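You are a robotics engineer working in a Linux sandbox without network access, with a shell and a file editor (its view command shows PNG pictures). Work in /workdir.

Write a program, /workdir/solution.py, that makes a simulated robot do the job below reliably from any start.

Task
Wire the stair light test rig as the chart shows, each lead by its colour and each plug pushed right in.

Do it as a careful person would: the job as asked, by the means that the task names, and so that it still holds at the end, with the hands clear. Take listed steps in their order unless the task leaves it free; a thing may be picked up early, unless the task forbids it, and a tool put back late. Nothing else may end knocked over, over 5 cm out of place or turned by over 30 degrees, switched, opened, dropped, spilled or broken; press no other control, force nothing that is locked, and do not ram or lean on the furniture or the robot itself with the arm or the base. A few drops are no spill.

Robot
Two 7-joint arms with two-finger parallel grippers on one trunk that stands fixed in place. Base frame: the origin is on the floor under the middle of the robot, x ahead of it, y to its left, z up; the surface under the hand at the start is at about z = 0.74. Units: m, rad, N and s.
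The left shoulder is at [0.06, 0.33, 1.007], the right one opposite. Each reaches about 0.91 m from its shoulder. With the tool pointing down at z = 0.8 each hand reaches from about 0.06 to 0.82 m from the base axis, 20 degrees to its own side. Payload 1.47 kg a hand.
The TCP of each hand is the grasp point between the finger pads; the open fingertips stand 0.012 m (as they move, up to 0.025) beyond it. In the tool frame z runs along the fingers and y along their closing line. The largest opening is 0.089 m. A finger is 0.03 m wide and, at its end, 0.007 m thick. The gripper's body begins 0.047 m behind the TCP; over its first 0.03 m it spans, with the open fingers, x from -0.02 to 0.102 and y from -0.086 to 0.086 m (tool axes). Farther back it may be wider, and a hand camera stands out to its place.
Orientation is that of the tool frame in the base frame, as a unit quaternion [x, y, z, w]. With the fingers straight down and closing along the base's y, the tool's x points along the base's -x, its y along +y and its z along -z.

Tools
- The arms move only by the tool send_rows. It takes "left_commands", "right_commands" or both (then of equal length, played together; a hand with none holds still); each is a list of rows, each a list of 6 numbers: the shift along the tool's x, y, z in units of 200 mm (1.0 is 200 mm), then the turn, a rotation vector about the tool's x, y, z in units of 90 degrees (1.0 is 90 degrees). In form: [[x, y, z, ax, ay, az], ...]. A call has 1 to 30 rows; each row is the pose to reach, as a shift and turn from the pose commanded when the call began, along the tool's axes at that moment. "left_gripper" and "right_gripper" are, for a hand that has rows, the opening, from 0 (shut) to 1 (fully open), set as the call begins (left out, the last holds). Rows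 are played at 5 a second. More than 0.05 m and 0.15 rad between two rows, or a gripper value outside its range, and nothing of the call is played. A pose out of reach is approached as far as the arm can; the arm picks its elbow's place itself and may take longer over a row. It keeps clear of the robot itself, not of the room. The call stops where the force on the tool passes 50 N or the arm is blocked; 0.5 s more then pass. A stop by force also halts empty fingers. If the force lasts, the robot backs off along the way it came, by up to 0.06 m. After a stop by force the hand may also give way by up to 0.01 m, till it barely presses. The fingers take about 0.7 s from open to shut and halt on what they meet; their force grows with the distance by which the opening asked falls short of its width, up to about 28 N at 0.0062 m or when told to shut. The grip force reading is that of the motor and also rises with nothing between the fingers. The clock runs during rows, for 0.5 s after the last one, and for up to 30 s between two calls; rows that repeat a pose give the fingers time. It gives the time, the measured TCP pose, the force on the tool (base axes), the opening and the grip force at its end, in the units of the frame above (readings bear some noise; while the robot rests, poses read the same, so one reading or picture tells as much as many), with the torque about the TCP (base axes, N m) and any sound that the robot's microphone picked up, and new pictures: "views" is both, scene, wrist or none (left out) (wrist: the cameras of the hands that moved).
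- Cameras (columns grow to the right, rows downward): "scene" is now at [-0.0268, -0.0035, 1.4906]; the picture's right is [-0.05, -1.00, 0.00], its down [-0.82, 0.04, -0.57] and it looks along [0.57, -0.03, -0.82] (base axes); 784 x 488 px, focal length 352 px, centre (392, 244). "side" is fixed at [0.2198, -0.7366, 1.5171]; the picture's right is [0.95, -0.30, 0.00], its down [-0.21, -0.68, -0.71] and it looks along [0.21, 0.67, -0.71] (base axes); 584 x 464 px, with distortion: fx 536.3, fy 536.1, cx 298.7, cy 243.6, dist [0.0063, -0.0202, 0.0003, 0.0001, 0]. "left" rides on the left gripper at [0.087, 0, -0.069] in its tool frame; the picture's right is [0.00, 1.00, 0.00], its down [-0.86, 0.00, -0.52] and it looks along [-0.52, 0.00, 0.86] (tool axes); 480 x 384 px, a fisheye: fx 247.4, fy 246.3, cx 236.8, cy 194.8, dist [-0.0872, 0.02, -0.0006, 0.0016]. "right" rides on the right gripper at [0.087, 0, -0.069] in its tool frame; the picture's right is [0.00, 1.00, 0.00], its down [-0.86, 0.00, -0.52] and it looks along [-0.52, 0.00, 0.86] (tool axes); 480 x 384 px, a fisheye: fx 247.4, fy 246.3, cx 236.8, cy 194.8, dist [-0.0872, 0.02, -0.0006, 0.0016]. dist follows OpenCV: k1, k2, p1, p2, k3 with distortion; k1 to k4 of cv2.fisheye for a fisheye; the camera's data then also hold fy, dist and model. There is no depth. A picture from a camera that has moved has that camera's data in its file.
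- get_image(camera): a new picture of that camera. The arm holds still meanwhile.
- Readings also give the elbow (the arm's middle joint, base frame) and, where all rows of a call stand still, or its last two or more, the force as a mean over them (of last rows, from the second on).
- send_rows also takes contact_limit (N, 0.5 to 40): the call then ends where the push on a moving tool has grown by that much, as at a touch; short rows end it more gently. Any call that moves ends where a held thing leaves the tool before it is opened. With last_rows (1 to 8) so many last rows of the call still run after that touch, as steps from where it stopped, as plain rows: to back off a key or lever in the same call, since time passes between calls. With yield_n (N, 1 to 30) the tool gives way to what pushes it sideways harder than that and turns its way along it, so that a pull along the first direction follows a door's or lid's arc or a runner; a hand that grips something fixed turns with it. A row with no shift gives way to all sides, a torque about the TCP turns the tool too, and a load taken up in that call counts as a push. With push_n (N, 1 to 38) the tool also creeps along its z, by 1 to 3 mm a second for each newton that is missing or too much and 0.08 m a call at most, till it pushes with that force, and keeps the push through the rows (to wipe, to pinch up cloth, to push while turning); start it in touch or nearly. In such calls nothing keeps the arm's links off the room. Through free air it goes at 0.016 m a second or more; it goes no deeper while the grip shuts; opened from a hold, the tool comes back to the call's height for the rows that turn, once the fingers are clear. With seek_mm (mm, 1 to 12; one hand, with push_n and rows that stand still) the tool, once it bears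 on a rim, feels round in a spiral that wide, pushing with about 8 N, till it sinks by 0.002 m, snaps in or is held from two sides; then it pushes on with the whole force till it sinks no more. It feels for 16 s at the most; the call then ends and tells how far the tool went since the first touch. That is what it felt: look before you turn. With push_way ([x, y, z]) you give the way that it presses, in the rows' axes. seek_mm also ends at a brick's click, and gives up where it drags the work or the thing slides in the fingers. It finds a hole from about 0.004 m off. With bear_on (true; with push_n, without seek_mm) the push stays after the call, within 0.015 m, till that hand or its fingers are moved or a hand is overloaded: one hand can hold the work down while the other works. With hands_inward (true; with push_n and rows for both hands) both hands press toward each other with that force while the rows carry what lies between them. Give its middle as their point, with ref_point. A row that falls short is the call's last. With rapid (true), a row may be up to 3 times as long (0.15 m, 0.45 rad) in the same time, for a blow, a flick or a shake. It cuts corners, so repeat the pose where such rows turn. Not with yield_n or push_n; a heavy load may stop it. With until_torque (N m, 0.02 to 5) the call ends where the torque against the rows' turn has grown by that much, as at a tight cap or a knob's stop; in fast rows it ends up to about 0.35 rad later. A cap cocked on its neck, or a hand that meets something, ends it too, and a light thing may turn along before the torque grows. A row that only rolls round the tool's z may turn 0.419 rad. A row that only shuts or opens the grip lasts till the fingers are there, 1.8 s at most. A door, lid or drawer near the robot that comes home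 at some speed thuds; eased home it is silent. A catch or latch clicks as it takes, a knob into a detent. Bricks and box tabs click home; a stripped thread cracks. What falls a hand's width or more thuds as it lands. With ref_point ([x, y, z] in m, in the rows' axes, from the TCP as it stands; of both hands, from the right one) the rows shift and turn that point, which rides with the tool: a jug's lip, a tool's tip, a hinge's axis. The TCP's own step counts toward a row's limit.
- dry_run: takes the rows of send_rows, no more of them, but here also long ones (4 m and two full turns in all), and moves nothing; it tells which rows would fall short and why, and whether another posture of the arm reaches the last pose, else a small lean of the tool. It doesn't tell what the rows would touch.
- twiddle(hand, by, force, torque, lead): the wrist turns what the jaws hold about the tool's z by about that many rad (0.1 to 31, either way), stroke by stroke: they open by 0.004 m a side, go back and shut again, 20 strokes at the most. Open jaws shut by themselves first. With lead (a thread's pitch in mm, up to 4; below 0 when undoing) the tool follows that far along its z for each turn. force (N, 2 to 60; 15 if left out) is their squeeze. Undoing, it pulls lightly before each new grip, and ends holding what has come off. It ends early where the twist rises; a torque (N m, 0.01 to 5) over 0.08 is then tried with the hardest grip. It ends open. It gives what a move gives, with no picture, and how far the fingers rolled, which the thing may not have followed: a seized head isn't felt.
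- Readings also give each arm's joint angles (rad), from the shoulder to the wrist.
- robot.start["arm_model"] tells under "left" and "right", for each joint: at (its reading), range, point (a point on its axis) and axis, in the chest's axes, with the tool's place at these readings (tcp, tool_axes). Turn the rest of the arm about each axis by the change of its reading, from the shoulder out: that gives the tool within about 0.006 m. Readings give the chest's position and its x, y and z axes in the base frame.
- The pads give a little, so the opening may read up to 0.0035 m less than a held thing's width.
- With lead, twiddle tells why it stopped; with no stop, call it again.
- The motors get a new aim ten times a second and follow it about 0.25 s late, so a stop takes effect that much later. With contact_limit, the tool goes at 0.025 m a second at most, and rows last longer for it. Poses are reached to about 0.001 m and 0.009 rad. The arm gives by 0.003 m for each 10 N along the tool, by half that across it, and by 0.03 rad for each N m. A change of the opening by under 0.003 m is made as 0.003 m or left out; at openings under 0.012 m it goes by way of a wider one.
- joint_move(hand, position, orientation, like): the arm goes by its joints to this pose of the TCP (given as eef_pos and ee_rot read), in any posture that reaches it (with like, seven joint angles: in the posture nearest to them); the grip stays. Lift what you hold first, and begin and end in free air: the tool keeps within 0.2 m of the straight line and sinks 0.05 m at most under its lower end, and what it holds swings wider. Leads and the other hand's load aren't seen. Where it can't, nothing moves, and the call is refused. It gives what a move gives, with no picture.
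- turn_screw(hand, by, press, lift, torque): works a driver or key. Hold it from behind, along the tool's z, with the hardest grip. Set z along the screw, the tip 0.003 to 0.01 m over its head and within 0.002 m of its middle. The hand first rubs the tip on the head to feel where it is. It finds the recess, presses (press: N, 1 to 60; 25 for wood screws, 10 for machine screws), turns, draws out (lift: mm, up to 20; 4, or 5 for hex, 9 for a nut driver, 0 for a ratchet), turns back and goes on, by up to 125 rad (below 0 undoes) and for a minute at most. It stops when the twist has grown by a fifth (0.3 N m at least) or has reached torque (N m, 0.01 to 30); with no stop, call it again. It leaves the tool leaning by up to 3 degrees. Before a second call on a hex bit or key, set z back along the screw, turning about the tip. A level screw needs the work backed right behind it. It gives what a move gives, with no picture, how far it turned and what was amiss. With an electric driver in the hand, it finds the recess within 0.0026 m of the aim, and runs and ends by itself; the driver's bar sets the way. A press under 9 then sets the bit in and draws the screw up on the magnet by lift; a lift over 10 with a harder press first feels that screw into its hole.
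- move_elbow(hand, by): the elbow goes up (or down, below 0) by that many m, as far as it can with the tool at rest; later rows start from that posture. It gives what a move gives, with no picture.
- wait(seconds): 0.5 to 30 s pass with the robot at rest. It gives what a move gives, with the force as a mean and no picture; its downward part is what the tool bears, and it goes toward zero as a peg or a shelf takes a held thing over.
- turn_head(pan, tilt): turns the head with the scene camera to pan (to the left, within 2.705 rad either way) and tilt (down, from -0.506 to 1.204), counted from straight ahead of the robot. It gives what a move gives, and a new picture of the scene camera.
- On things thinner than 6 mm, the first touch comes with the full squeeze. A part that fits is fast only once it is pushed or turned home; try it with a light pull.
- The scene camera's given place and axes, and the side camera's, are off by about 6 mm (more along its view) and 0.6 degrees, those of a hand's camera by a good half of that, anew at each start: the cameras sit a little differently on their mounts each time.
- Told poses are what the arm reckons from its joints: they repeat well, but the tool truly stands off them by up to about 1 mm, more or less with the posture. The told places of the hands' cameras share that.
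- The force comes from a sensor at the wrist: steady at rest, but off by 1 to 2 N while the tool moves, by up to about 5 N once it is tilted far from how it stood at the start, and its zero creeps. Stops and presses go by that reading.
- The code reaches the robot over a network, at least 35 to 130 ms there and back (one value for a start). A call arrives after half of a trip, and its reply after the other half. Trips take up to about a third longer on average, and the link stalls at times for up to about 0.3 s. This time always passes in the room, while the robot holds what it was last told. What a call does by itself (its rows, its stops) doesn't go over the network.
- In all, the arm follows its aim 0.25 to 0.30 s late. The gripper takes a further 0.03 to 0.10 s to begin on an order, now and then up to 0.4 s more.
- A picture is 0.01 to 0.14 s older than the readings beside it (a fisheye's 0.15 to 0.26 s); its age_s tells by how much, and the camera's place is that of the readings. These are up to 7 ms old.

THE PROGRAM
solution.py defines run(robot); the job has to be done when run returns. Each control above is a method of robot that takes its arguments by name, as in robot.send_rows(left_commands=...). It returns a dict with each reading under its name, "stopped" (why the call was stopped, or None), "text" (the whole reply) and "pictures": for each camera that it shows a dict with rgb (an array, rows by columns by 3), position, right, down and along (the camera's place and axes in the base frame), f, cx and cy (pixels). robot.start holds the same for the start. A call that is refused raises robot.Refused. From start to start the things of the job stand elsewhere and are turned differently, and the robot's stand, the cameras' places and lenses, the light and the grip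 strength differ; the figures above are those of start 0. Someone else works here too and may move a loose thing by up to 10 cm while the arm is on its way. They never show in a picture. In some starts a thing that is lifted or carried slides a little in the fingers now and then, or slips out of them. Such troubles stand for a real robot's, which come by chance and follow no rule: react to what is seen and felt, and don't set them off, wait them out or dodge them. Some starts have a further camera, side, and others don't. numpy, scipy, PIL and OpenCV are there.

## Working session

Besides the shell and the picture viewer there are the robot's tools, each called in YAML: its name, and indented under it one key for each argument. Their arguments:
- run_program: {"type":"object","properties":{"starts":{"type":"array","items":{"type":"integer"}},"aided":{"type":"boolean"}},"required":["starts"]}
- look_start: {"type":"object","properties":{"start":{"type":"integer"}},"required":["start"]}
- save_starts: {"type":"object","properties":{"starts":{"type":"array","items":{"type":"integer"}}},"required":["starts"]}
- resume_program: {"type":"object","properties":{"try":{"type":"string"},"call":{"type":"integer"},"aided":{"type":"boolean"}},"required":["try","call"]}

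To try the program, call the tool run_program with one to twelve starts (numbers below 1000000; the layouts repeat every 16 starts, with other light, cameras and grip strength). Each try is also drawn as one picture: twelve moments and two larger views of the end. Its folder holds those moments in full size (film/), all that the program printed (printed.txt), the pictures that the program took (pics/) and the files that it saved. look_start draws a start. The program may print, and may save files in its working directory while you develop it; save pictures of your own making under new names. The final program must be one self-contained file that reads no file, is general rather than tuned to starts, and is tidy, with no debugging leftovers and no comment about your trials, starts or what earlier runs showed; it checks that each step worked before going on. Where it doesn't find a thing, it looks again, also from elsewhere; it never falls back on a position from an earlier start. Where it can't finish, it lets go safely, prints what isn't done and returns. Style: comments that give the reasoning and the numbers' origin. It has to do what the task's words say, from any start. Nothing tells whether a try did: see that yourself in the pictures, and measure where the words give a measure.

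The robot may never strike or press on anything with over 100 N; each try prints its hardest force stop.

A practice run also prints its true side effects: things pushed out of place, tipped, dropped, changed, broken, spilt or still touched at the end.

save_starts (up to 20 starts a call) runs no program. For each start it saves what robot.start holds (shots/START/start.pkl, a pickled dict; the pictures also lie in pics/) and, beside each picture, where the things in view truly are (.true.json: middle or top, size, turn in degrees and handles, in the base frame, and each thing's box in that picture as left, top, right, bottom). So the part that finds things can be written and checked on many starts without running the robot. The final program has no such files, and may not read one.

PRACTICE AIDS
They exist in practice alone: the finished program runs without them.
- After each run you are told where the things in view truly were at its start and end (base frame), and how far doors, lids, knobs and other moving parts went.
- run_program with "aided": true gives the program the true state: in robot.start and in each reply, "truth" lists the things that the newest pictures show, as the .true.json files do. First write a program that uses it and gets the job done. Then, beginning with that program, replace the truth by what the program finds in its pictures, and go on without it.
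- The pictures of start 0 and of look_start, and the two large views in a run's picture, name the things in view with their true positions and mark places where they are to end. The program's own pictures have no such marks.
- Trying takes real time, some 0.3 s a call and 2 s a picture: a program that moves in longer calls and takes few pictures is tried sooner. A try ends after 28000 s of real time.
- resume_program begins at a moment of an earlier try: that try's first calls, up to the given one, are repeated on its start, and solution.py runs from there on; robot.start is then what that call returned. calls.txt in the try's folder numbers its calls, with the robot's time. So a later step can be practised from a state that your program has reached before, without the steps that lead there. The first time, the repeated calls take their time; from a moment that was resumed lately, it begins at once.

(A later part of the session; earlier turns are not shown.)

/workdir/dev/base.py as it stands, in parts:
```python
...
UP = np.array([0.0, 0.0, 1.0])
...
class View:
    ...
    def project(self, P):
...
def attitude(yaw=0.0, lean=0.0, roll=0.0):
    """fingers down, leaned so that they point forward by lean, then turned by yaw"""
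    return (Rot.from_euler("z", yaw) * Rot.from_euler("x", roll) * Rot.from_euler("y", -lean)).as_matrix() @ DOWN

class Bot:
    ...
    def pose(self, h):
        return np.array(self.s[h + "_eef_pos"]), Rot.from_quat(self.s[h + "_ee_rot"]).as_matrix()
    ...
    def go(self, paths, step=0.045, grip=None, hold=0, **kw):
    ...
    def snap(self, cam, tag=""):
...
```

```bash
cd /workdir; ls . runs/002_start0 runs/002_start0/*/ ; cat runs/002_start0/printed.txt | head -14; cat runs/002_start0/calls.txt | cut -c1-200; cd runs/002_start0/pics; python3 -c "
from PIL import Image
import glob
fs=[f for f in sorted(glob.glob('*.png')) if ('left' in f or 'right' in f) and not f.startswith('000')]
print(fs)
M=Image.new('RGB',(1440,1152))
for k,f in enumerate(fs[:4]): M.paste(Image.open(f).resize((720,576),Image.BICUBIC).rotate(180),((k%2)*720,(k//2)*576))
M.save('/workdir/v/a.png')
M=Image.new('RGB',(1440,1152))
for k,f in enumerate(fs[4:]+sorted(glob.glob('*side.png'))[-1:]): M.paste(Image.open(f).resize((720,576),Image.BICUBIC).rotate(180 if k<3 else 0),((k%2)*720,(k//2)*576))
M.save('/workdir/v/b.png')
"
```

```text
.:
dev
pics
runs
shots
solution.py
start0
v

runs/002_start0:
calls.txt
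film
film.png
pics
printed.txt
s001_scene_clear.pkl
s002_left_chart.pkl
s003_left_rig.pkl
s004_right_rig.pkl
s005_left_pre.pkl
s006_right_pre.pkl
s007_left_touch.pkl
s008_right_touch.pkl
s009_side_touch.pkl
solution.py

runs/002_start0/film/:
00_0s.png
01_0s.png
02_3s.png
03_3s.png
04_3s.png
05_9s.png
06_9s.png
07_17s.png
08_17s.png
09_17s.png
10_18s.png
11_18s.png

runs/002_start0/pics/:
000_left.json
000_left.png
000_right.json
000_right.png
000_scene.json
000_scene.png
000_side.json
000_side.png
002_scene.json
002_scene.png
004_left.json
004_left.png
007_left.json
007_left.png
008_right.json
008_right.png
010_left.json
010_left.png
011_right.json
011_right.png
015_left.json
015_left.png
016_right.json
016_right.png
017_side.json
017_side.png
t=2.4 wall=1.6 left n=8 pos=[0.3601 0.42   1.0491] err=[ 0.1  0.  -0.9] rot=[ 0.002  0.    -0.002] F=[-0.1, 0.0, 0.1] w=0.089 g=0.1 q=[0.49, -0.707, -0.562, 2.306, -0.353, 1.468, -3.056] stop=None
t=2.4 wall=1.6 right n=8 pos=[ 0.359  -0.5206  1.05  ] err=[-1.  -0.6  0. ] rot=[-0.002  0.    -0.002] F=[0.0, 0.1, 0.1] w=0.089 g=0.0 q=[0.949, -1.061, -0.911, 2.138, -0.777, 1.759, -2.937] stop=None
snap 1 scene clear wall=0.7 ['stopped', 'text', 'taken', 'truth', 'pictures']
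t=6.2 wall=2.3 left n=11 pos=[5.602e-01 3.000e-04 9.801e-01] err=[0.2 0.3 0.1] rot=[-0.0006 -0.0011 -0.0019] F=[-0.4, 0.1, 0.3] w=0.089 g=0.0 q=[0.881, 0.15, -0.232, 2.009, -0.609, 0.581, -2.032] stop=None
snap 2 left chart wall=0.6 ['stopped', 'text', 'taken', 'truth', 'pictures']
t=9.2 wall=2.0 left n=7 pos=[0.4404 0.1191 0.8799] err=[ 0.4 -0.9 -0.1] rot=[0.0042 0.0014 0.0015] F=[-0.1, 0.1, 0.1] w=0.089 g=0.1 q=[0.806, -0.119, -0.267, 2.51, -0.314, 0.541, -2.353] stop=None
t=9.2 wall=2.0 right n=7 pos=[ 0.4391 -0.2801  0.8805] err=[-0.9 -0.1  0.5] rot=[ 0.0042 -0.0029  0.0015] F=[0.3, 0.1, 0.3] w=0.089 g=0.1 q=[1.335, -0.798, -1.183, 2.63, -1.094, 0.906, -2.211] stop=None
snap 3 left rig wall=0.7 ['stopped', 'text', 'taken', 'truth', 'pictures']
snap 4 right rig wall=0.5 ['stopped', 'text', 'taken', 'truth', 'pictures']
t=11.9 wall=1.9 left n=10 pos=[0.4902 0.0494 0.8194] err=[ 0.2 -0.6 -0.6] rot=[-0.0017 -0.0006  0.0022] F=[-0.4, 0.2, 0.3] w=0.0358 g=0.1 q=[0.881, 0.265, -0.274, 2.26, -0.195, 0.421, -2.347] stop=None
t=11.9 wall=1.9 right n=10 pos=[ 0.4581 -0.1392  0.8356] err=[ -1.9 -19.2   5.6] rot=[0.0468 0.0117 0.1497] F=[0.3, -0.1, 0.3] w=0.089 g=0.1 q=[1.915, -1.454, -1.513, 2.443, -1.468, 1.131, -3.065] stop=None
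snap 5 left pre wall=0.7 ['stopped', 'text', 'taken', 'truth', 'pictures']
snap 6 right pre wall=0.5 ['stopped', 'text', 'taken', 'truth', 'pictures']
t=13.8 wall=1.1 left n=5 pos=[0.4496 0.0805 0.7996] err=[-0.4 -1.5 -0.4] rot=[ 0.0003 -0.0006  0.002 ] F=[-0.1, -0.1, 0.3] w=0.0141 g=0.0 q=[0.904, 0.185, -0.312, 2.454, -0.297, 0.311, -2.265] stop=None
1 2.4 s send_rows
2 2.6 s get_image
3 6.2 s send_rows
4 6.3 s get_image
5 9.2 s send_rows
6 9.3 s get_image
7 9.5 s get_image
8 11.9 s send_rows
9 12.0 s get_image
10 12.2 s get_image
11 13.8 s send_rows
12 16.6 s send_rows
13 16.7 s get_image
14 16.9 s get_image
15 17.0 s get_image
16 17.8 s send_rows
['004_left.png', '007_left.png', '008_right.png', '010_left.png', '011_right.png', '015_left.png', '016_right.png']
```

View /workdir/v/a.png

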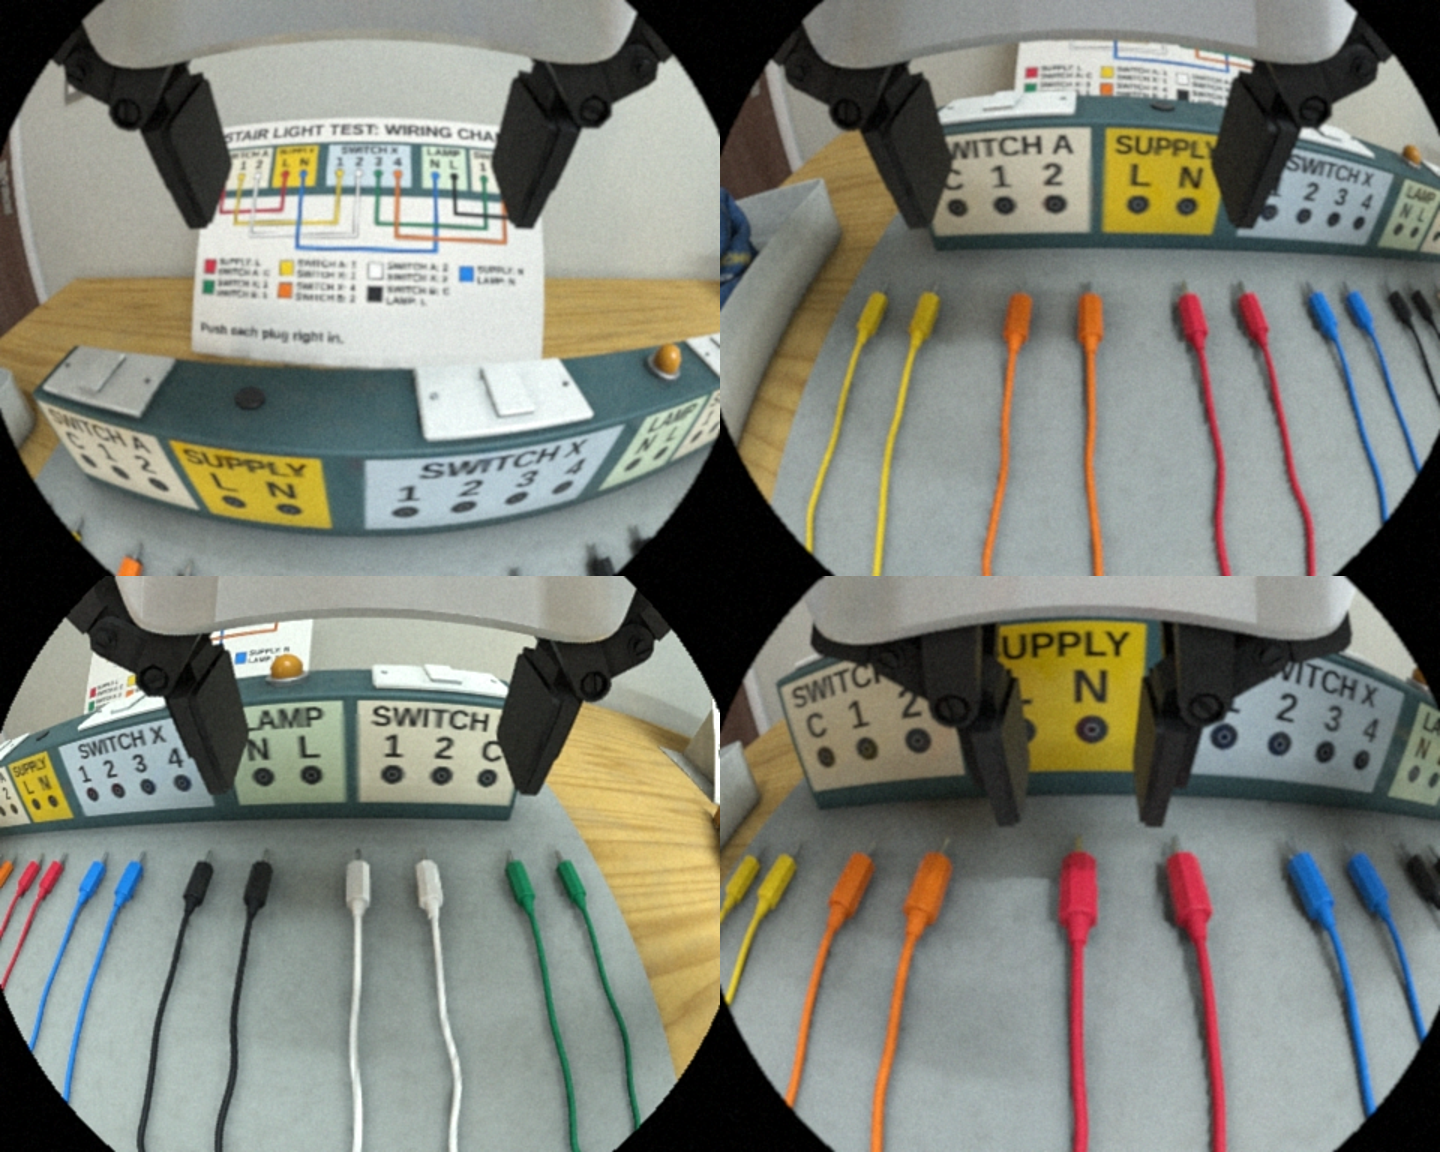

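View /workdir/v/b.png

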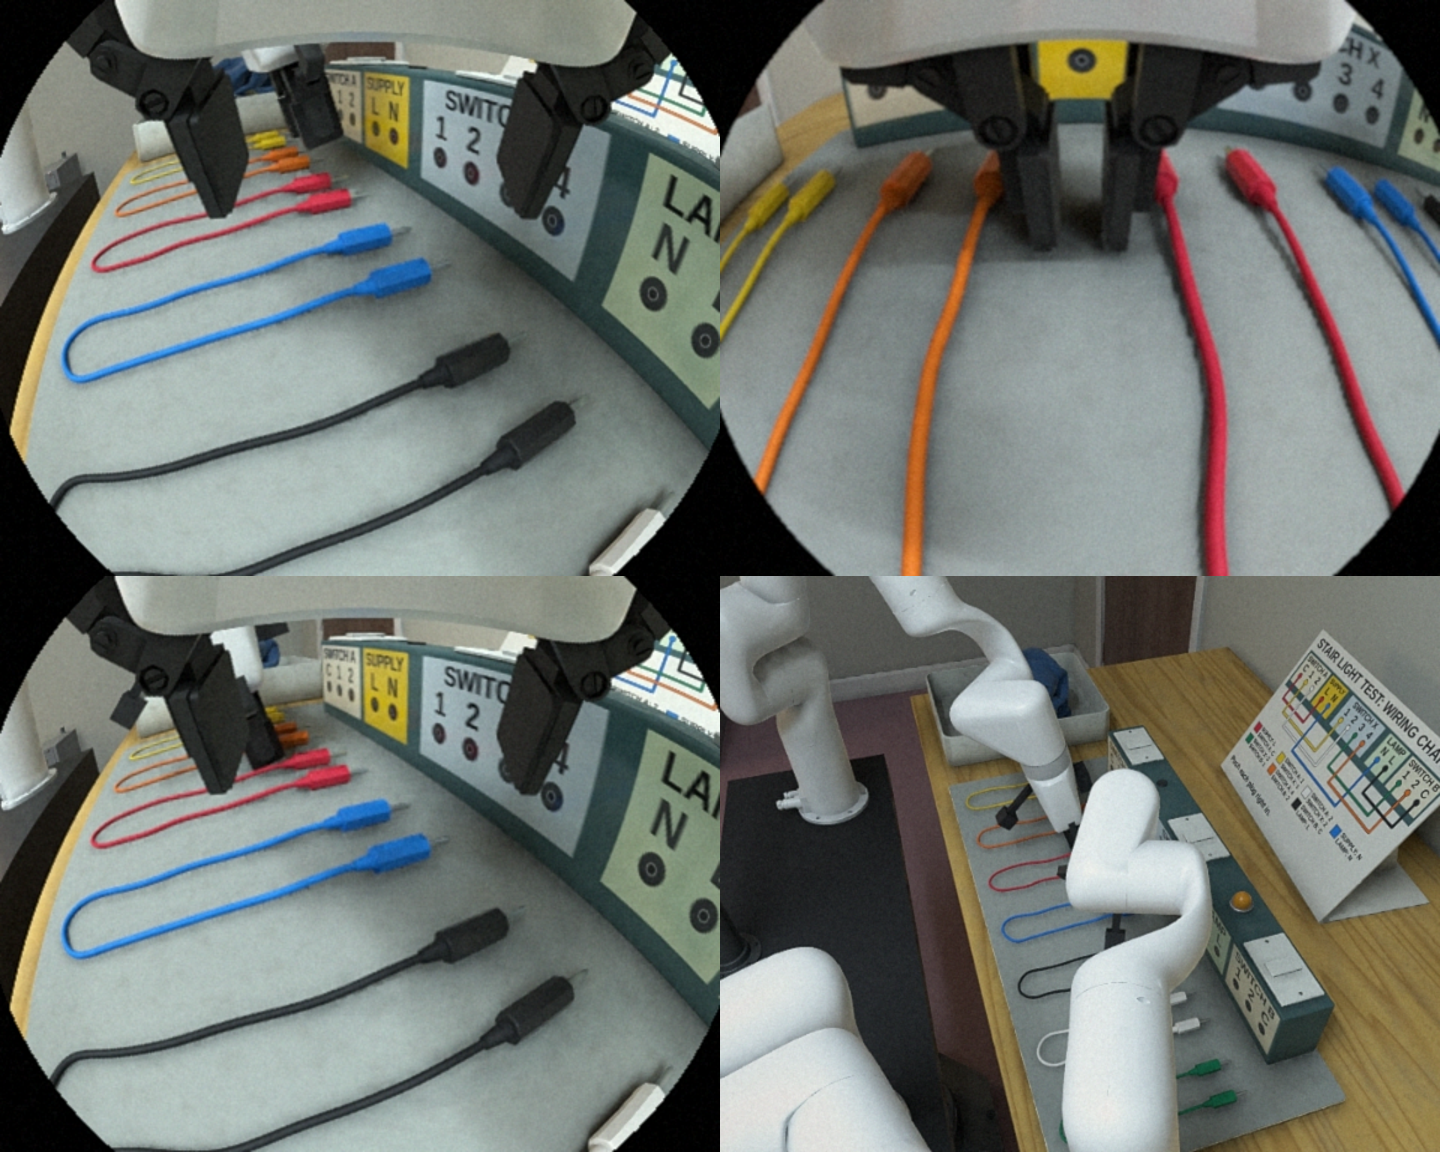

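```bash
cd /workdir/dev && cat > m1.py <<'E'
from base import *
import glob
from PIL import Image
from scipy.optimize import least_squares
fs=sorted(glob.glob('../runs/002_start0/s00[2-8]*.pkl'))
V=[View(pickle.load(open(f,'rb'))) for f in fs]
def ortho(v,o,a,b,na,nb,res):
    g=o+np.arange(na)[None,:,None]*res*a+np.arange(nb)[:,None,None]*res*b
    uv=v.project(g).astype(np.float32)
    return cv2.remap(v.rgb,uv[...,0],uv[...,1],cv2.INTER_CUBIC)
res=0.0005
o=np.array([0.565,0.25,0.87]);a=np.array([0,-1,0.]);b=-UP
ims=[ortho(v,o,a,b,1320,260,res) for v in V]
Image.fromarray(np.vstack(ims[:5])).save('../v/a.png')
ys=np.array([.2,.165,.13,.072,.037,-.03,-.066,-.101,-.137,-.205,-.24,-.298,-.334,-.37])+0.004
obs=[]
for i,im in enumerate(ims):
    g=im.max(2).astype(np.float32)
    bg=cv2.morphologyEx(cv2.GaussianBlur(g,(0,0),2),cv2.MORPH_CLOSE,np.ones((51,51)))
    m=(g<0.7*bg).astype(np.uint8)
    cs,_=cv2.findContours(m,cv2.RETR_LIST,cv2.CHAIN_APPROX_NONE)
    for c in cs:
        A=cv2.contourArea(c)
        if 400<A<900 and A/cv2.contourArea(cv2.convexHull(c))>0.93:
            (x,y),(w,h),_=cv2.fitEllipse(c)
            P=o+a*x*res+b*y*res
            if abs(P[2]-0.793)<0.012 and h/w<1.3:
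                k=np.argmin(abs(ys-P[1])); obs.append((i,k,V[i].project(P))); print(i,k,P.round(4),round(w*res*1e3,1),round(h*res*1e3,1))
import copy
def f(x):
    r=[]
    for i,k,uv in obs:
        v=copy.copy(V[i]); d=x[16:22] if 'left' in fs[i] else x[22:28]
        v.pos=v.pos+v.R@d[:3]; v.R=v.R@Rot.from_rotvec(d[3:]).as_matrix()
        r+=list((v.project([x[0],x[2+k],x[1]])-uv)/0.4)
    return np.r_[r,x[16:19]/.003,x[19:22]/.006,x[22:25]/.003,x[25:28]/.006]
s=least_squares(f,np.r_[.565,.793,ys,np.zeros(12)],x_scale=1e-3,loss='soft_l1')
print(s.x.round(4),np.diff(s.x[2:16]).round(4),(s.fun*.4).round(1))
E
python3 m1.py
```

```text
1 5 [ 0.565  -0.0298  0.7853] 15.0 16.3
1 1 [0.565  0.1764 0.7848] 16.0 16.7
1 10 [ 0.565  -0.2509  0.7856] 14.7 15.3
1 9 [ 0.565  -0.2138  0.7856] 14.9 15.7
1 8 [ 0.565  -0.1414  0.7853] 15.4 16.2
1 7 [ 0.565  -0.1042  0.7854] 15.7 16.3
1 6 [ 0.565  -0.0669  0.7852] 15.8 16.4
1 4 [0.565  0.0426 0.7851] 16.2 16.8
1 3 [0.565  0.0796 0.7851] 16.0 16.6
1 2 [0.565  0.1393 0.785 ] 15.9 16.8
1 0 [0.565  0.2135 0.785 ] 15.9 16.4
2 2 [0.565  0.1343 0.7892] 14.6 15.6
2 4 [0.565  0.0398 0.7895] 15.3 16.6
2 3 [0.565  0.0762 0.7896] 15.1 16.0
2 12 [ 0.565  -0.3379  0.79  ] 15.6 16.5
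2 8 [ 0.565  -0.1382  0.7898] 15.7 16.0
2 7 [ 0.565  -0.1022  0.7898] 15.8 16.0
2 6 [ 0.565  -0.0661  0.7898] 15.9 16.2
2 5 [ 0.565  -0.03    0.7897] 15.9 16.3
2 13 [ 0.565  -0.3738  0.7901] 15.9 16.1
2 11 [ 0.565  -0.3019  0.79  ] 16.1 16.2
2 10 [ 0.565  -0.244   0.7899] 16.1 16.2
2 9 [ 0.565  -0.208   0.7899] 16.0 16.7
3 4 [0.565  0.0455 0.7866] 16.1 16.3
3 2 [0.565  0.1425 0.7865] 16.3 16.9
3 1 [0.565  0.1798 0.7866] 15.8 16.7
3 0 [0.565  0.2168 0.7864] 15.9 16.3
3 10 [ 0.565  -0.2487  0.787 ] 14.2 15.7
3 9 [ 0.565  -0.2121  0.7874] 15.3 15.6
3 8 [ 0.565  -0.1392  0.7869] 16.1 16.9
3 7 [ 0.565  -0.1021  0.787 ] 16.1 16.7
3 6 [ 0.565  -0.0646  0.787 ] 15.9 16.6
3 5 [ 0.565  -0.0272  0.7867] 15.7 16.4
4 3 [0.565  0.0687 0.792 ] 14.5 14.7
4 2 [0.565  0.1243 0.792 ] 14.0 15.0
4 4 [0.565  0.0341 0.7922] 14.6 15.0
4 10 [ 0.565  -0.2407  0.7923] 14.0 15.9
4 9 [ 0.565  -0.2063  0.7926] 15.3 15.6
4 8 [ 0.565  -0.1384  0.7924] 14.9 15.4
4 6 [ 0.565  -0.0685  0.7924] 15.1 16.1
4 5 [ 0.565  -0.0337  0.7923] 15.3 15.6
5 3 [0.565  0.0816 0.7885] 16.1 16.4
5 9 [ 0.565  -0.211   0.7893] 15.7 16.2
5 8 [ 0.565  -0.1388  0.7892] 15.6 16.6
5 7 [ 0.565  -0.1019  0.789 ] 15.9 16.1
6 1 [0.565  0.1607 0.7923] 13.1 14.8
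6 0 [0.565  0.1957 0.7925] 13.5 14.5
6 4 [0.565  0.035  0.7922] 14.8 15.7
6 3 [0.565  0.0697 0.7922] 14.2 15.7
6 2 [0.565  0.1261 0.7923] 14.4 14.9
6 10 [ 0.565  -0.2407  0.7922] 14.9 15.7
6 9 [ 0.565  -0.2059  0.7923] 15.4 15.6
6 8 [ 0.565  -0.1381  0.7923] 14.6 15.4
6 6 [ 0.565  -0.068   0.7923] 15.3 15.8
6 5 [ 0.565  -0.033   0.7922] 15.1 15.8
[ 5.642e-01  7.902e-01  2.094e-01  1.735e-01  1.374e-01  7.980e-02
  4.390e-02 -2.590e-02 -6.170e-02 -9.770e-02 -1.334e-01 -2.030e-01
 -2.386e-01 -2.966e-01 -3.324e-01 -3.682e-01 -2.500e-03  3.600e-03
  4.100e-03 -5.500e-03  4.900e-03  2.000e-04  5.200e-03  0.000e+00
  1.000e-04  2.000e-04  4.000e-04  7.000e-04] [-0.0359 -0.0361 -0.0577 -0.0359 -0.0698 -0.0358 -0.036  -0.0357 -0.0696
 -0.0356 -0.058  -0.0358 -0.0358] [ 0.2  0.   0.1  0.1  0.1 -0.   0.1 -0.   0.1  0.1  0.1 -0.   0.2  0.1
  0.1  0.   0.2  0.   0.   0.  -0.  -0.1 -0.   0.2  0.   0.  -0.1  0.
  0.  -0.   0.  -0.  -0.1 -0.  -0.1 -0.  -0.1 -0.   0.  -0.1  0.  -0.1
  0.2 -0.  -0.  -0.  -0.1  0.1 -0.1 -0.  -0.1 -0.1  0.  -0.1 -0.4  0.1
 -0.1 -0.1 -0.2  0.1 -0.  -0.   0.1 -0.1 -0.1  0.2  0.2  0.3  0.3  0.3
  0.1  0.1 -0.1  0.1  0.4 -0.   0.2  0.   0.1 -0.   0.1  0.1 -0.2 -0.1
 -0.1 -0.  -0.  -0.1  0.   0.   0.  -0.   0.  -0.1 -0.2 -0.  -0.1  0.1
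 -0.1 -0.1 -0.2  0.1 -0.1 -0.1 -0.1 -0.  -0.2 -0.1 -0.3 -0.1 -0.3  0.5
  0.5 -0.4  0.3  0.   0.7  0.   0.   0.   0.   0. ]
```

View /workdir/v/a.png

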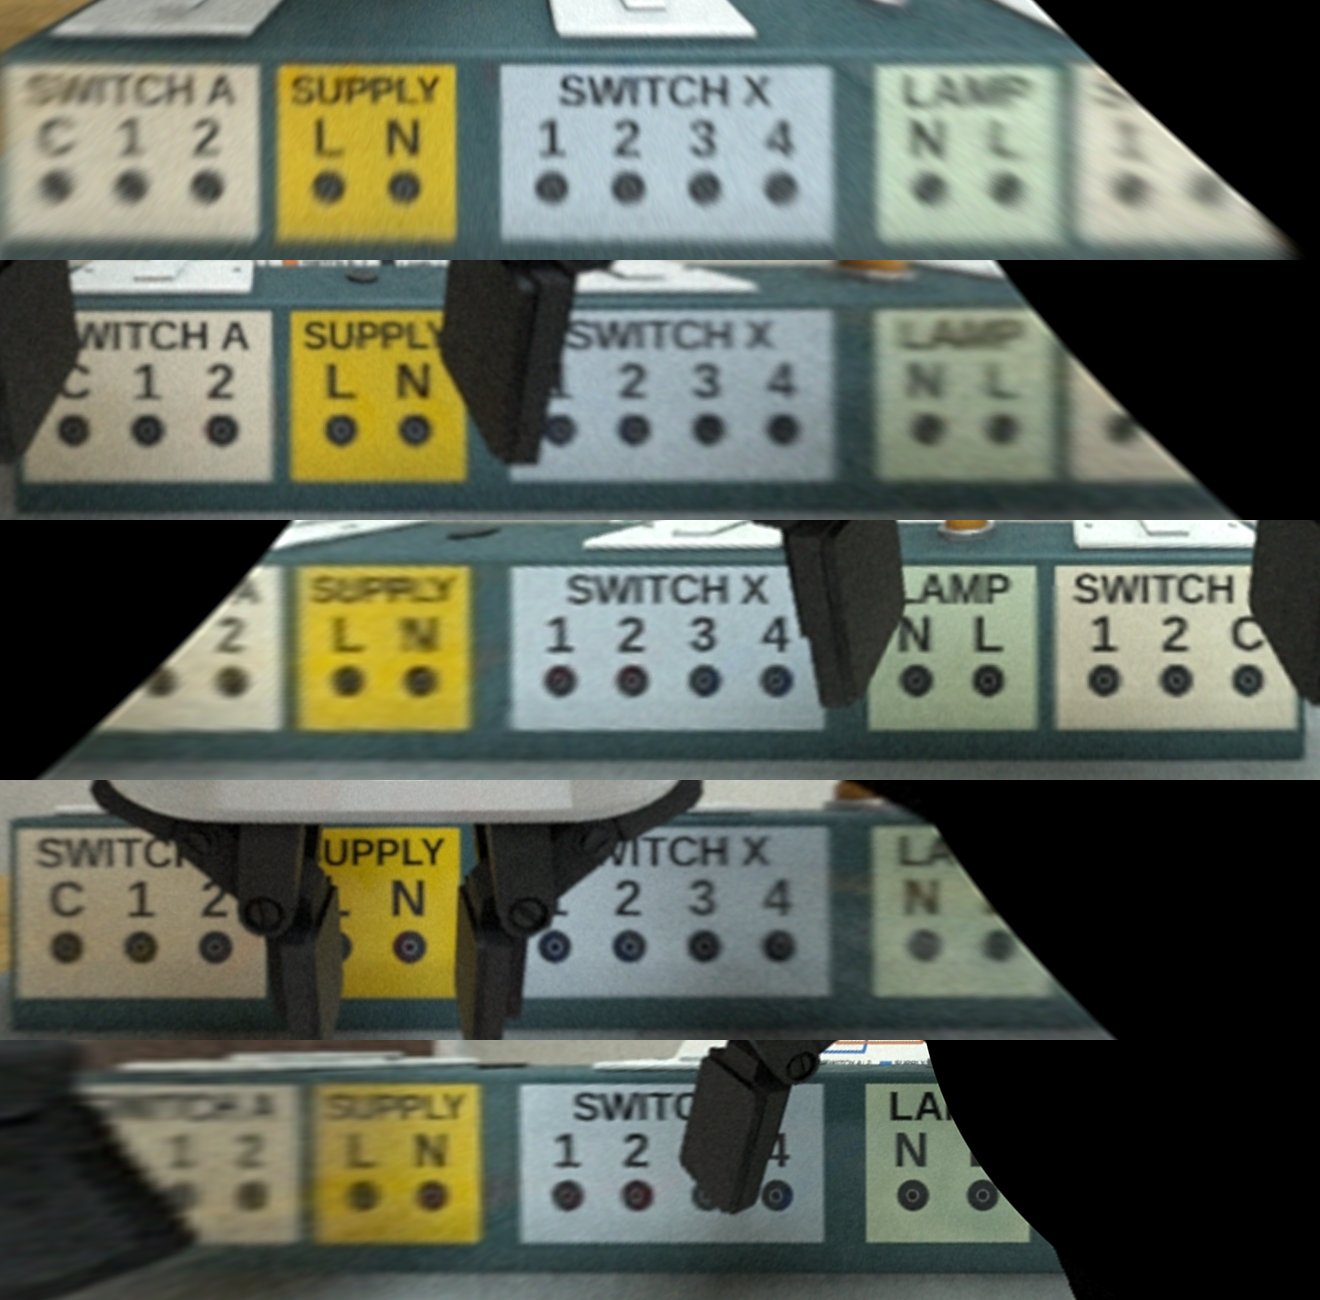

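```bash
cd /workdir/dev && cat >> m1.py <<'E'
x=s.x
for i,v in enumerate(V):
    d=x[16:22] if 'left' in fs[i] else x[22:28]
    v.pos=v.pos+v.R@d[:3]; v.R=v.R@Rot.from_rotvec(d[3:]).as_matrix()
res=0.0001
def grid(im):
    im=im.copy(); im[::50,::4]=255; im[::4,::50]=255; return im
A=[grid(ortho(V[4],np.array([0.455,y+0.015,0.755]),np.array([1.,0,0]),np.array([0,-1.,0]),750,300,res)) for y in (-0.102,-0.166,-0.21)]
B=[grid(ortho(V[i],np.array([0.455,y+0.015,0.755]),np.array([1.,0,0]),np.array([0,-1.,0]),750,300,res)) for i,y in ((3,0.05),(1,0.114),(2,-0.274))]
Image.fromarray(np.hstack([np.vstack(A),np.vstack(B)])).save('../v/a.png')
E
python3 m1.py >/dev/null
cat > e2.py <<'E'

def show(b, col):
    for t in b.r.get_image(camera="side")["truth"]:
        if col in t["name"]: print("   ", {k: v for k, v in t.items() if k not in ("box", "size")})

def run(robot):
    b = Bot(robot)
    L = 0.26
    A = attitude(0, L)
    b.go({"left": [([0.486, 0.05, 0.82], A)], "right": [([0.44, -0.28, 0.88], A)]}, grip={"left": 0.4})
    b.go({"left": [([0.483, 0.05, 0.7775], A)]}, step=0.015, hold=1)
    b.snap("left", "open")
    b.go({"left": [([0.483, 0.05, 0.7775], A)]}, grip={"left": 0.0})
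    b.snap("left", "shut"); show(b, "red")
    b.go({"left": [([0.483, 0.05, 0.8125], A)]}, step=0.015)
    b.snap("left", "lift"); show(b, "red")
    b.go({"left": [([0.515, 0.08, 0.8125], A)], "right": [([0.46, -0.12, 0.86], attitude(1.1, 0.5))]}, step=0.015, hold=1)
    b.snap("left", "front"); b.snap("right", "front"); show(b, "red")
    for x in np.arange(0.522, 0.548, 0.002):
        b.go({"left": [([x, 0.08, 0.8125], A)]}, hold=1)
        print(b.s["left_wrist_torque"], b.s["text"].split("head pan")[1][22:])
        if b.s["left_force"][0] < -35: break
    b.snap("left", "in"); b.snap("right", "in"); show(b, "red")
    b.go({"left": [b.pose("left")]}, grip={"left": 0.27})
    b.go({"left": [([0.53, 0.08, 0.85], A), ([0.48, 0.04, 0.86], A)]}, step=0.015)
    b.snap("left", "done"); b.snap("right", "done"); show(b, "red")
E
cat base.py e2.py > ../solution.py
```

```text
(no output)
```

View /workdir/v/a.png

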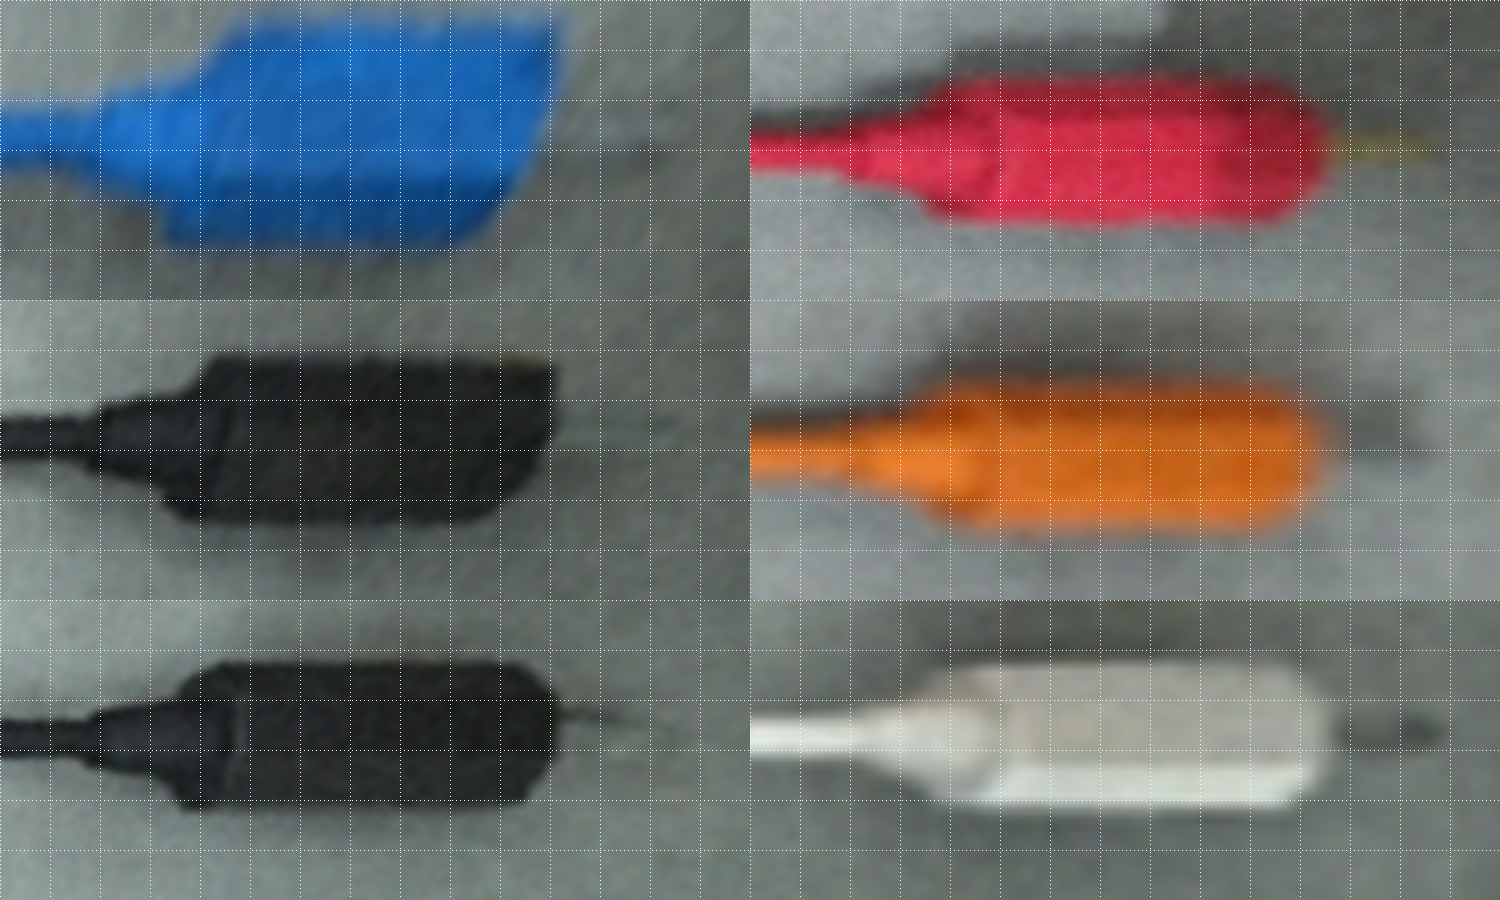

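run_program:
  starts: [0]
  aided: true

```text
start 0: the program ran to its end; ended at 31 s after 35 calls; force stops 0; side effects: none; picture: runs/003_start0/film.png
truly, at the start (base frame, m): red lead middle [0.376, 0.028, 0.751]; red plug middle [0.494, 0.05, 0.755], turned 90.0 degrees; red plug middle [0.494, 0.006, 0.755], turned 90.0 degrees; yellow lead middle [0.376, 0.244, 0.751]; yellow plug middle [0.494, 0.266, 0.755], turned 90.0 degrees; yellow plug middle [0.494, 0.222, 0.755], turned 90.0 degrees; white lead middle [0.375, -0.296, 0.751]; white plug middle [0.494, -0.274, 0.755], turned 90.0 degrees; white plug middle [0.494, -0.318, 0.755], turned 90.0 degrees; blue lead middle [0.375, -0.08, 0.751]; blue plug middle [0.494, -0.058, 0.755], turned 90.0 degrees; blue plug middle [0.494, -0.102, 0.755], turned 90.0 degrees; green lead middle [0.375, -0.404, 0.751]; green plug middle [0.494, -0.382, 0.755], turned 90.0 degrees; green plug middle [0.494, -0.426, 0.755], turned 90.0 degrees; orange lead middle [0.376, 0.136, 0.751]
truly, at the end (base frame, m): red lead middle [0.414, 0.067, 0.762]; red plug middle [0.554, 0.08, 0.79], turned 90.0 degrees; red plug middle [0.494, 0.004, 0.756], turned 90.0 degrees; yellow lead middle [0.376, 0.244, 0.751]; yellow plug middle [0.494, 0.266, 0.756], turned 90.0 degrees; yellow plug middle [0.494, 0.222, 0.756], turned 90.0 degrees; white lead middle [0.376, -0.296, 0.751]; white plug middle [0.494, -0.274, 0.756], turned 90.0 degrees; white plug middle [0.494, -0.318, 0.756], turned 90.0 degrees; blue lead middle [0.376, -0.08, 0.751]; blue plug middle [0.494, -0.058, 0.756], turned 90.0 degrees; blue plug middle [0.494, -0.102, 0.756], turned 90.0 degrees; green lead middle [0.376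, -0.404, 0.751]; green plug middle [0.494, -0.382, 0.756], turned 90.0 degrees; green plug middle [0.494, -0.426, 0.756], turned 90.0 degrees; orange lead middle [0.376, 0.136, 0.751]
6.3, 1.7, 2.0] w=0.0141 g=28.4 q=[0.396, 0.337, 0.103, 2.166, -0.365, 0.438, -2.335] stop=None
[0.05, 0.04, 0.07] ]
t=23.2 wall=2.9 left n=2 pos=[0.5381 0.0802 0.8125] err=[-3.9  0.2  0. ] rot=[-0.0003  0.0073 -0.002 ] F=[-9.0, 2.6, 3.4] w=0.0141 g=28.1 q=[0.394, 0.34, 0.105, 2.161, -0.361, 0.443, -2.339] stop=None
[0.03, 0.04, 0.08] ]
t=24.2 wall=2.8 left n=2 pos=[0.5387 0.0801 0.8126] err=[-5.3  0.1  0.1] rot=[-0.0003  0.0093 -0.002 ] F=[-11.3, 2.9, 4.1] w=0.0141 g=28.0 q=[0.393, 0.342, 0.106, 2.155, -0.36, 0.447, -2.34] stop=None
[0.04, 0.03, 0.09] ]
t=25.3 wall=3.2 left n=2 pos=[0.5417 0.0801 0.8128] err=[-4.3  0.1  0.3] rot=[-0.0003  0.0093 -0.002 ] F=[-10.8, 3.1, 4.2] w=0.0141 g=28.0 q=[0.391, 0.349, 0.105, 2.147, -0.36, 0.45, -2.344] stop=None
[0.05, 0.07, 0.08] ]
t=26.4 wall=3.0 left n=2 pos=[0.543  0.0804 0.8128] err=[-5.   0.4  0.3] rot=[-0.0003  0.0093 -0.002 ] F=[-11.1, 3.0, 4.4] w=0.0141 g=27.9 q=[0.389, 0.353, 0.106, 2.142, -0.358, 0.452, -2.347] stop=None
[0.08, 0.08, 0.09] ]
heard: snap
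snap 6 left in wall=0.8 ['stopped', 'text', 'taken', 'truth', 'pictures']
snap 7 right in wall=0.9 ['stopped', 'text', 'taken', 'truth', 'pictures']
    {'name': 'red lead', 'centre': [0.414, 0.067, 0.762], 'corners': [[0.357, 0.054, 0.75], [0.467, 0.004, 0.756], [0.527, 0.08, 0.79], [0.352, 0.11, 0.754]], 'top_z': 0.79}
    {'name': 'red plug', 'centre': [0.554, 0.08, 0.79], 'yaw': 90.0, 'tilt': 90, 'foot_top_z': [0.783, 0.797]}
    {'name': 'red plug', 'centre': [0.494, 0.004, 0.756], 'yaw': 90.0, 'tilt': 90, 'foot_top_z': [0.747, 0.764]}
t=28.1 wall=3.0 left n=1 pos=[0.5426 0.0802 0.8125] err=[-0.4 -0.2 -0.3] rot=[0. 0. 0.] F=[-0.5, -0.1, 0.3] w=0.024 g=0.1 q=[0.391, 0.351, 0.106, 2.143, -0.36, 0.45, -2.344] stop=None
t=30.4 wall=1.6 left n=8 pos=[0.4796 0.0396 0.8598] err=[-0.4 -0.4 -0.2] rot=[ 0.0003 -0.0029  0.002 ] F=[-0.6, 0.3, 0.1] w=0.024 g=0.1 q=[0.463, 0.164, 0.182, 2.243, -0.358, 0.552, -2.215] stop=None
snap 8 left done wall=0.6 ['stopped', 'text', 'taken', 'truth', 'pictures']
snap 9 right done wall=0.6 ['stopped', 'text', 'taken', 'truth', 'pictures']
    {'name': 'red lead', 'centre': [0.414, 0.067, 0.762], 'corners': [[0.357, 0.054, 0.75], [0.467, 0.004, 0.756], [0.527, 0.08, 0.79], [0.352, 0.11, 0.754]], 'top_z': 0.79}
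    {'name': 'red plug', 'centre': [0.554, 0.08, 0.79], 'yaw': 90.0, 'tilt': 90, 'foot_top_z': [0.783, 0.797]}
    {'name': 'red plug', 'centre': [0.494, 0.004, 0.756], 'yaw': 90.0, 'tilt': 90, 'foot_top_z': [0.747, 0.764]}
```

```bash
cd /workdir; cat runs/003_start0/printed.txt | sed 's/q=\[[^]]*\]//' | cut -c1-220 | head -52
cat > dev/mont.py <<'E'
import sys, pickle, os
from PIL import Image, ImageDraw
def load(f):
    if f.endswith('pkl'): im=Image.fromarray(pickle.load(open(f,'rb'))['rgb'])
    else: im=Image.open(f).convert('RGB')
    return im.rotate(180) if im.size==(480,384) else im
out,cols,w=sys.argv[1],int(sys.argv[2]),int(sys.argv[3]); fs=sys.argv[4:]
ims=[load(f) for f in fs]; h=max(int(w*i.size[1]/i.size[0]) for i in ims)
M=Image.new('RGB',(cols*w,h*((len(fs)+cols-1)//cols)))
for k,(f,i) in enumerate(zip(fs,ims)):
    i=i.resize((w,int(w*i.size[1]/i.size[0])),Image.BICUBIC); ImageDraw.Draw(i).text((2,2),os.path.basename(f)[:-4],fill=(255,255,0))
    M.paste(i,((k%cols)*w,(k//cols)*h))
M.save('/workdir/v/'+out+'.png')
E
python3 dev/mont.py a 3 520 runs/003_start0/s*.pkl
```

```text
t=2.6 wall=1.7 left n=6 pos=[0.4853 0.0497 0.8199] err=[-0.7 -0.3 -0.1] rot=[ 0.004  -0.0006 -0.0005] F=[-0.3, 0.3, 0.1] w=0.0358 g=0.1  stop=None
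t=2.6 wall=1.7 right n=6 pos=[ 0.4395 -0.2796  0.8795] err=[-0.5  0.4 -0.5] rot=[ 0.006  -0.0009 -0.0008] F=[0.2, 0.0, 0.1] w=0.089 g=0.0  stop=None
t=4.1 wall=0.9 left n=4 pos=[0.4831 0.0498 0.7774] err=[ 0.1 -0.2 -0.1] rot=[ 0.004   0.0014 -0.0005] F=[-0.3, 0.0, 0.3] w=0.0358 g=0.1  stop=None
snap 1 left open wall=0.6 ['stopped', 'text', 'taken', 'truth', 'pictures']
t=5.4 wall=1.9 left n=1 pos=[0.483  0.0497 0.7776] err=[ 0.  -0.3  0.1] rot=[ 0.004  -0.0006 -0.0005] F=[-0.5, 0.2, 0.3] w=0.0141 g=28.2  stop=None
snap 2 left shut wall=0.8 ['stopped', 'text', 'taken', 'truth', 'pictures']
    {'name': 'red lead', 'centre': [0.376, 0.028, 0.751], 'corners': [[0.3, 0.04, 0.75], [0.3, 0.01, 0.75], [0.467, 0.006, 0.755], [0.467, 0.049, 0.755]], 'top_z': 0.755}
    {'name': 'red plug', 'centre': [0.494, 0.05, 0.755], 'yaw': 90.0, 'tilt': 90, 'foot_top_z': [0.748, 0.762]}
    {'name': 'red plug', 'centre': [0.494, 0.006, 0.755], 'yaw': 90.0, 'tilt': 90, 'foot_top_z': [0.748, 0.762]}
t=7.1 wall=3.4 left n=3 pos=[0.4832 0.05   0.8126] err=[0.2 0.  0.1] rot=[ 0.0037  0.0014 -0.0025] F=[-0.3, -0.1, -0.5] w=0.0141 g=27.6  stop=None
snap 3 left lift wall=0.8 ['stopped', 'text', 'taken', 'truth', 'pictures']
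    {'name': 'red lead', 'centre': [0.377, 0.027, 0.761], 'corners': [[0.301, 0.037, 0.752], [0.301, 0.011, 0.75], [0.467, 0.006, 0.755], [0.467, 0.05, 0.79]], 'top_z': 0.79}
    {'name': 'red plug', 'centre': [0.494, 0.05, 0.79], 'yaw': 90.0, 'tilt': 90, 'foot_top_z': [0.783, 0.797]}
    {'name': 'red plug', 'centre': [0.494, 0.006, 0.755], 'yaw': 90.0, 'tilt': 90, 'foot_top_z': [0.748, 0.762]}
t=11.2 wall=8.1 left n=12 pos=[0.5152 0.0796 0.8125] err=[ 0.2 -0.4  0. ] rot=[ 0.004  -0.0006 -0.0005] F=[-0.2, 0.2, -0.2] w=0.0141 g=27.8  stop=None
t=11.2 wall=8.1 right n=12 pos=[ 0.4603 -0.1208  0.8595] err=[ 0.3 -0.8 -0.5] rot=[0.0031 0.0012 0.0028] F=[0.3, 0.1, 0.2] w=0.089 g=0.0  stop=None
snap 4 left front wall=0.8 ['stopped', 'text', 'taken', 'truth', 'pictures']
snap 5 right front wall=0.7 ['stopped', 'text', 'taken', 'truth', 'pictures']
    {'name': 'red lead', 'centre': [0.395, 0.056, 0.761], 'corners': [[0.322, 0.056, 0.75], [0.467, 0.005, 0.756], [0.499, 0.079, 0.79], [0.322, 0.085, 0.752]], 'top_z': 0.79}
    {'name': 'red plug', 'centre': [0.526, 0.079, 0.79], 'yaw': 90.0, 'tilt': 90, 'foot_top_z': [0.783, 0.797]}
    {'name': 'red plug', 'centre': [0.494, 0.005, 0.756], 'yaw': 90.0, 'tilt': 90, 'foot_top_z': [0.748, 0.763]}
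t=12.7 wall=2.4 left n=2 pos=[0.5218 0.08   0.8124] err=[-0.2  0.  -0.1] rot=[ 0.004  -0.0006 -0.0005] F=[-0.4, 0.0, -0.1] w=0.0141 g=27.8  stop=None
[0.0, -0.04, 0.02] ]
t=13.8 wall=2.3 left n=2 pos=[0.524  0.0801 0.8123] err=[ 0.   0.1 -0.2] rot=[ 0.004  -0.0006 -0.0005] F=[-0.2, -0.1, 0.0] w=0.0141 g=28.1  stop=None
[0.03, -0.02, 0.01] ]
t=14.8 wall=2.4 left n=2 pos=[0.5259 0.08   0.8122] err=[-0.1  0.  -0.3] rot=[ 0.004  -0.0006 -0.0005] F=[-0.2, 0.1, 0.2] w=0.0141 g=27.9  stop=None
[-0.01, -0.01, 0.0] ]
t=15.9 wall=2.5 left n=2 pos=[0.5278 0.0803 0.8125] err=[-0.2  0.3  0. ] rot=[ 0.0037 -0.0006 -0.0025] F=[-0.6, 1.1, 0.8] w=0.0141 g=28.2  stop=None
[-0.02, -0.03, 0.03] ]
t=16.9 wall=2.5 left n=2 pos=[0.5295 0.0803 0.8125] err=[-0.5  0.3  0. ] rot=[ 0.0037  0.0014 -0.0025] F=[-1.9, 0.8, 0.6] w=0.0141 g=28.3  stop=None
[0.0, -0.05, 0.03] ]
t=17.9 wall=3.0 left n=2 pos=[0.5307 0.0804 0.8125] err=[-1.3  0.4  0. ] rot=[ 0.002   0.0034 -0.0003] F=[-3.8, 1.4, 1.1] w=0.0141 g=27.6  stop=None
[0.01, 0.02, 0.04] ]
t=19.0 wall=2.5 left n=2 pos=[0.5314 0.0801 0.8124] err=[-2.6  0.1 -0.1] rot=[ 0.002   0.0053 -0.0003] F=[-5.7, 1.7, 1.7] w=0.0141 g=27.8  stop=None
[0.02, 0.05, 0.05] ]
t=20.0 wall=2.6 left n=2 pos=[0.5347 0.0802 0.8126] err=[-1.3  0.2  0.1] rot=[ 0.0017  0.0034 -0.0022] F=[-3.6, 1.5, 0.4] w=0.0141 g=27.5  stop=None
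[0.01, 0.02, 0.05] ]
t=21.1 wall=2.8 left n=2 pos=[0.5366 0.0802 0.8126] err=[-1.4  0.2  0.1] rot=[ 0.0015  0.0034 -0.0042] F=[-4.5, 2.3, 1.0] w=0.0141 g=28.0  stop=None
[0.06, -0.03, 0.08] ]
t=22.2 wall=2.5 left n=2 pos=[0.5372 0.0804 0.8127] err=[-2.8  0.4  0.2] rot=[ 0.0017  0.0053 -0.0022] F=[-6.3, 1.7, 2.0] w=0.0141 g=28.4  stop=None
[0.05, 0.04, 0.07] ]
t=23.2 wall=2.9 left n=2 pos=[0.5381 0.0802 0.8125] err=[-3.9  0.2  0. ] rot=[-0.0003  0.0073 -0.002 ] F=[-9.0, 2.6, 3.4] w=0.0141 g=28.1  stop=None
[0.03, 0.04, 0.08] ]
t=24.2 wall=2.8 left n=2 pos=[0.5387 0.0801 0.8126] err=[-5.3  0.1  0.1] rot=[-0.0003  0.0093 -0.002 ] F=[-11.3, 2.9, 4.1] w=0.0141 g=28.0  stop=None
[0.04, 0.03, 0.09] ]
t=25.3 wall=3.2 left n=2 pos=[0.5417 0.0801 0.8128] err=[-4.3  0.1  0.3] rot=[-0.0003  0.0093 -0.002 ] F=[-10.8, 3.1, 4.2] w=0.0141 g=28.0  stop=None
[0.05, 0.07, 0.08] ]
t=26.4 wall=3.0 left n=2 pos=[0.543  0.0804 0.8128] err=[-5.   0.4  0.3] rot=[-0.0003  0.0093 -0.002 ] F=[-11.1, 3.0, 4.4] w=0.0141 g=27.9  stop=None
[0.08, 0.08, 0.09] ]
heard: snap
snap 6 left in wall=0.8 ['stopped', 'text', 'taken', 'truth', 'pictures']
snap 7 right in wall=0.9 ['stopped', 'text', 'taken', 'truth', 'pictures']
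```

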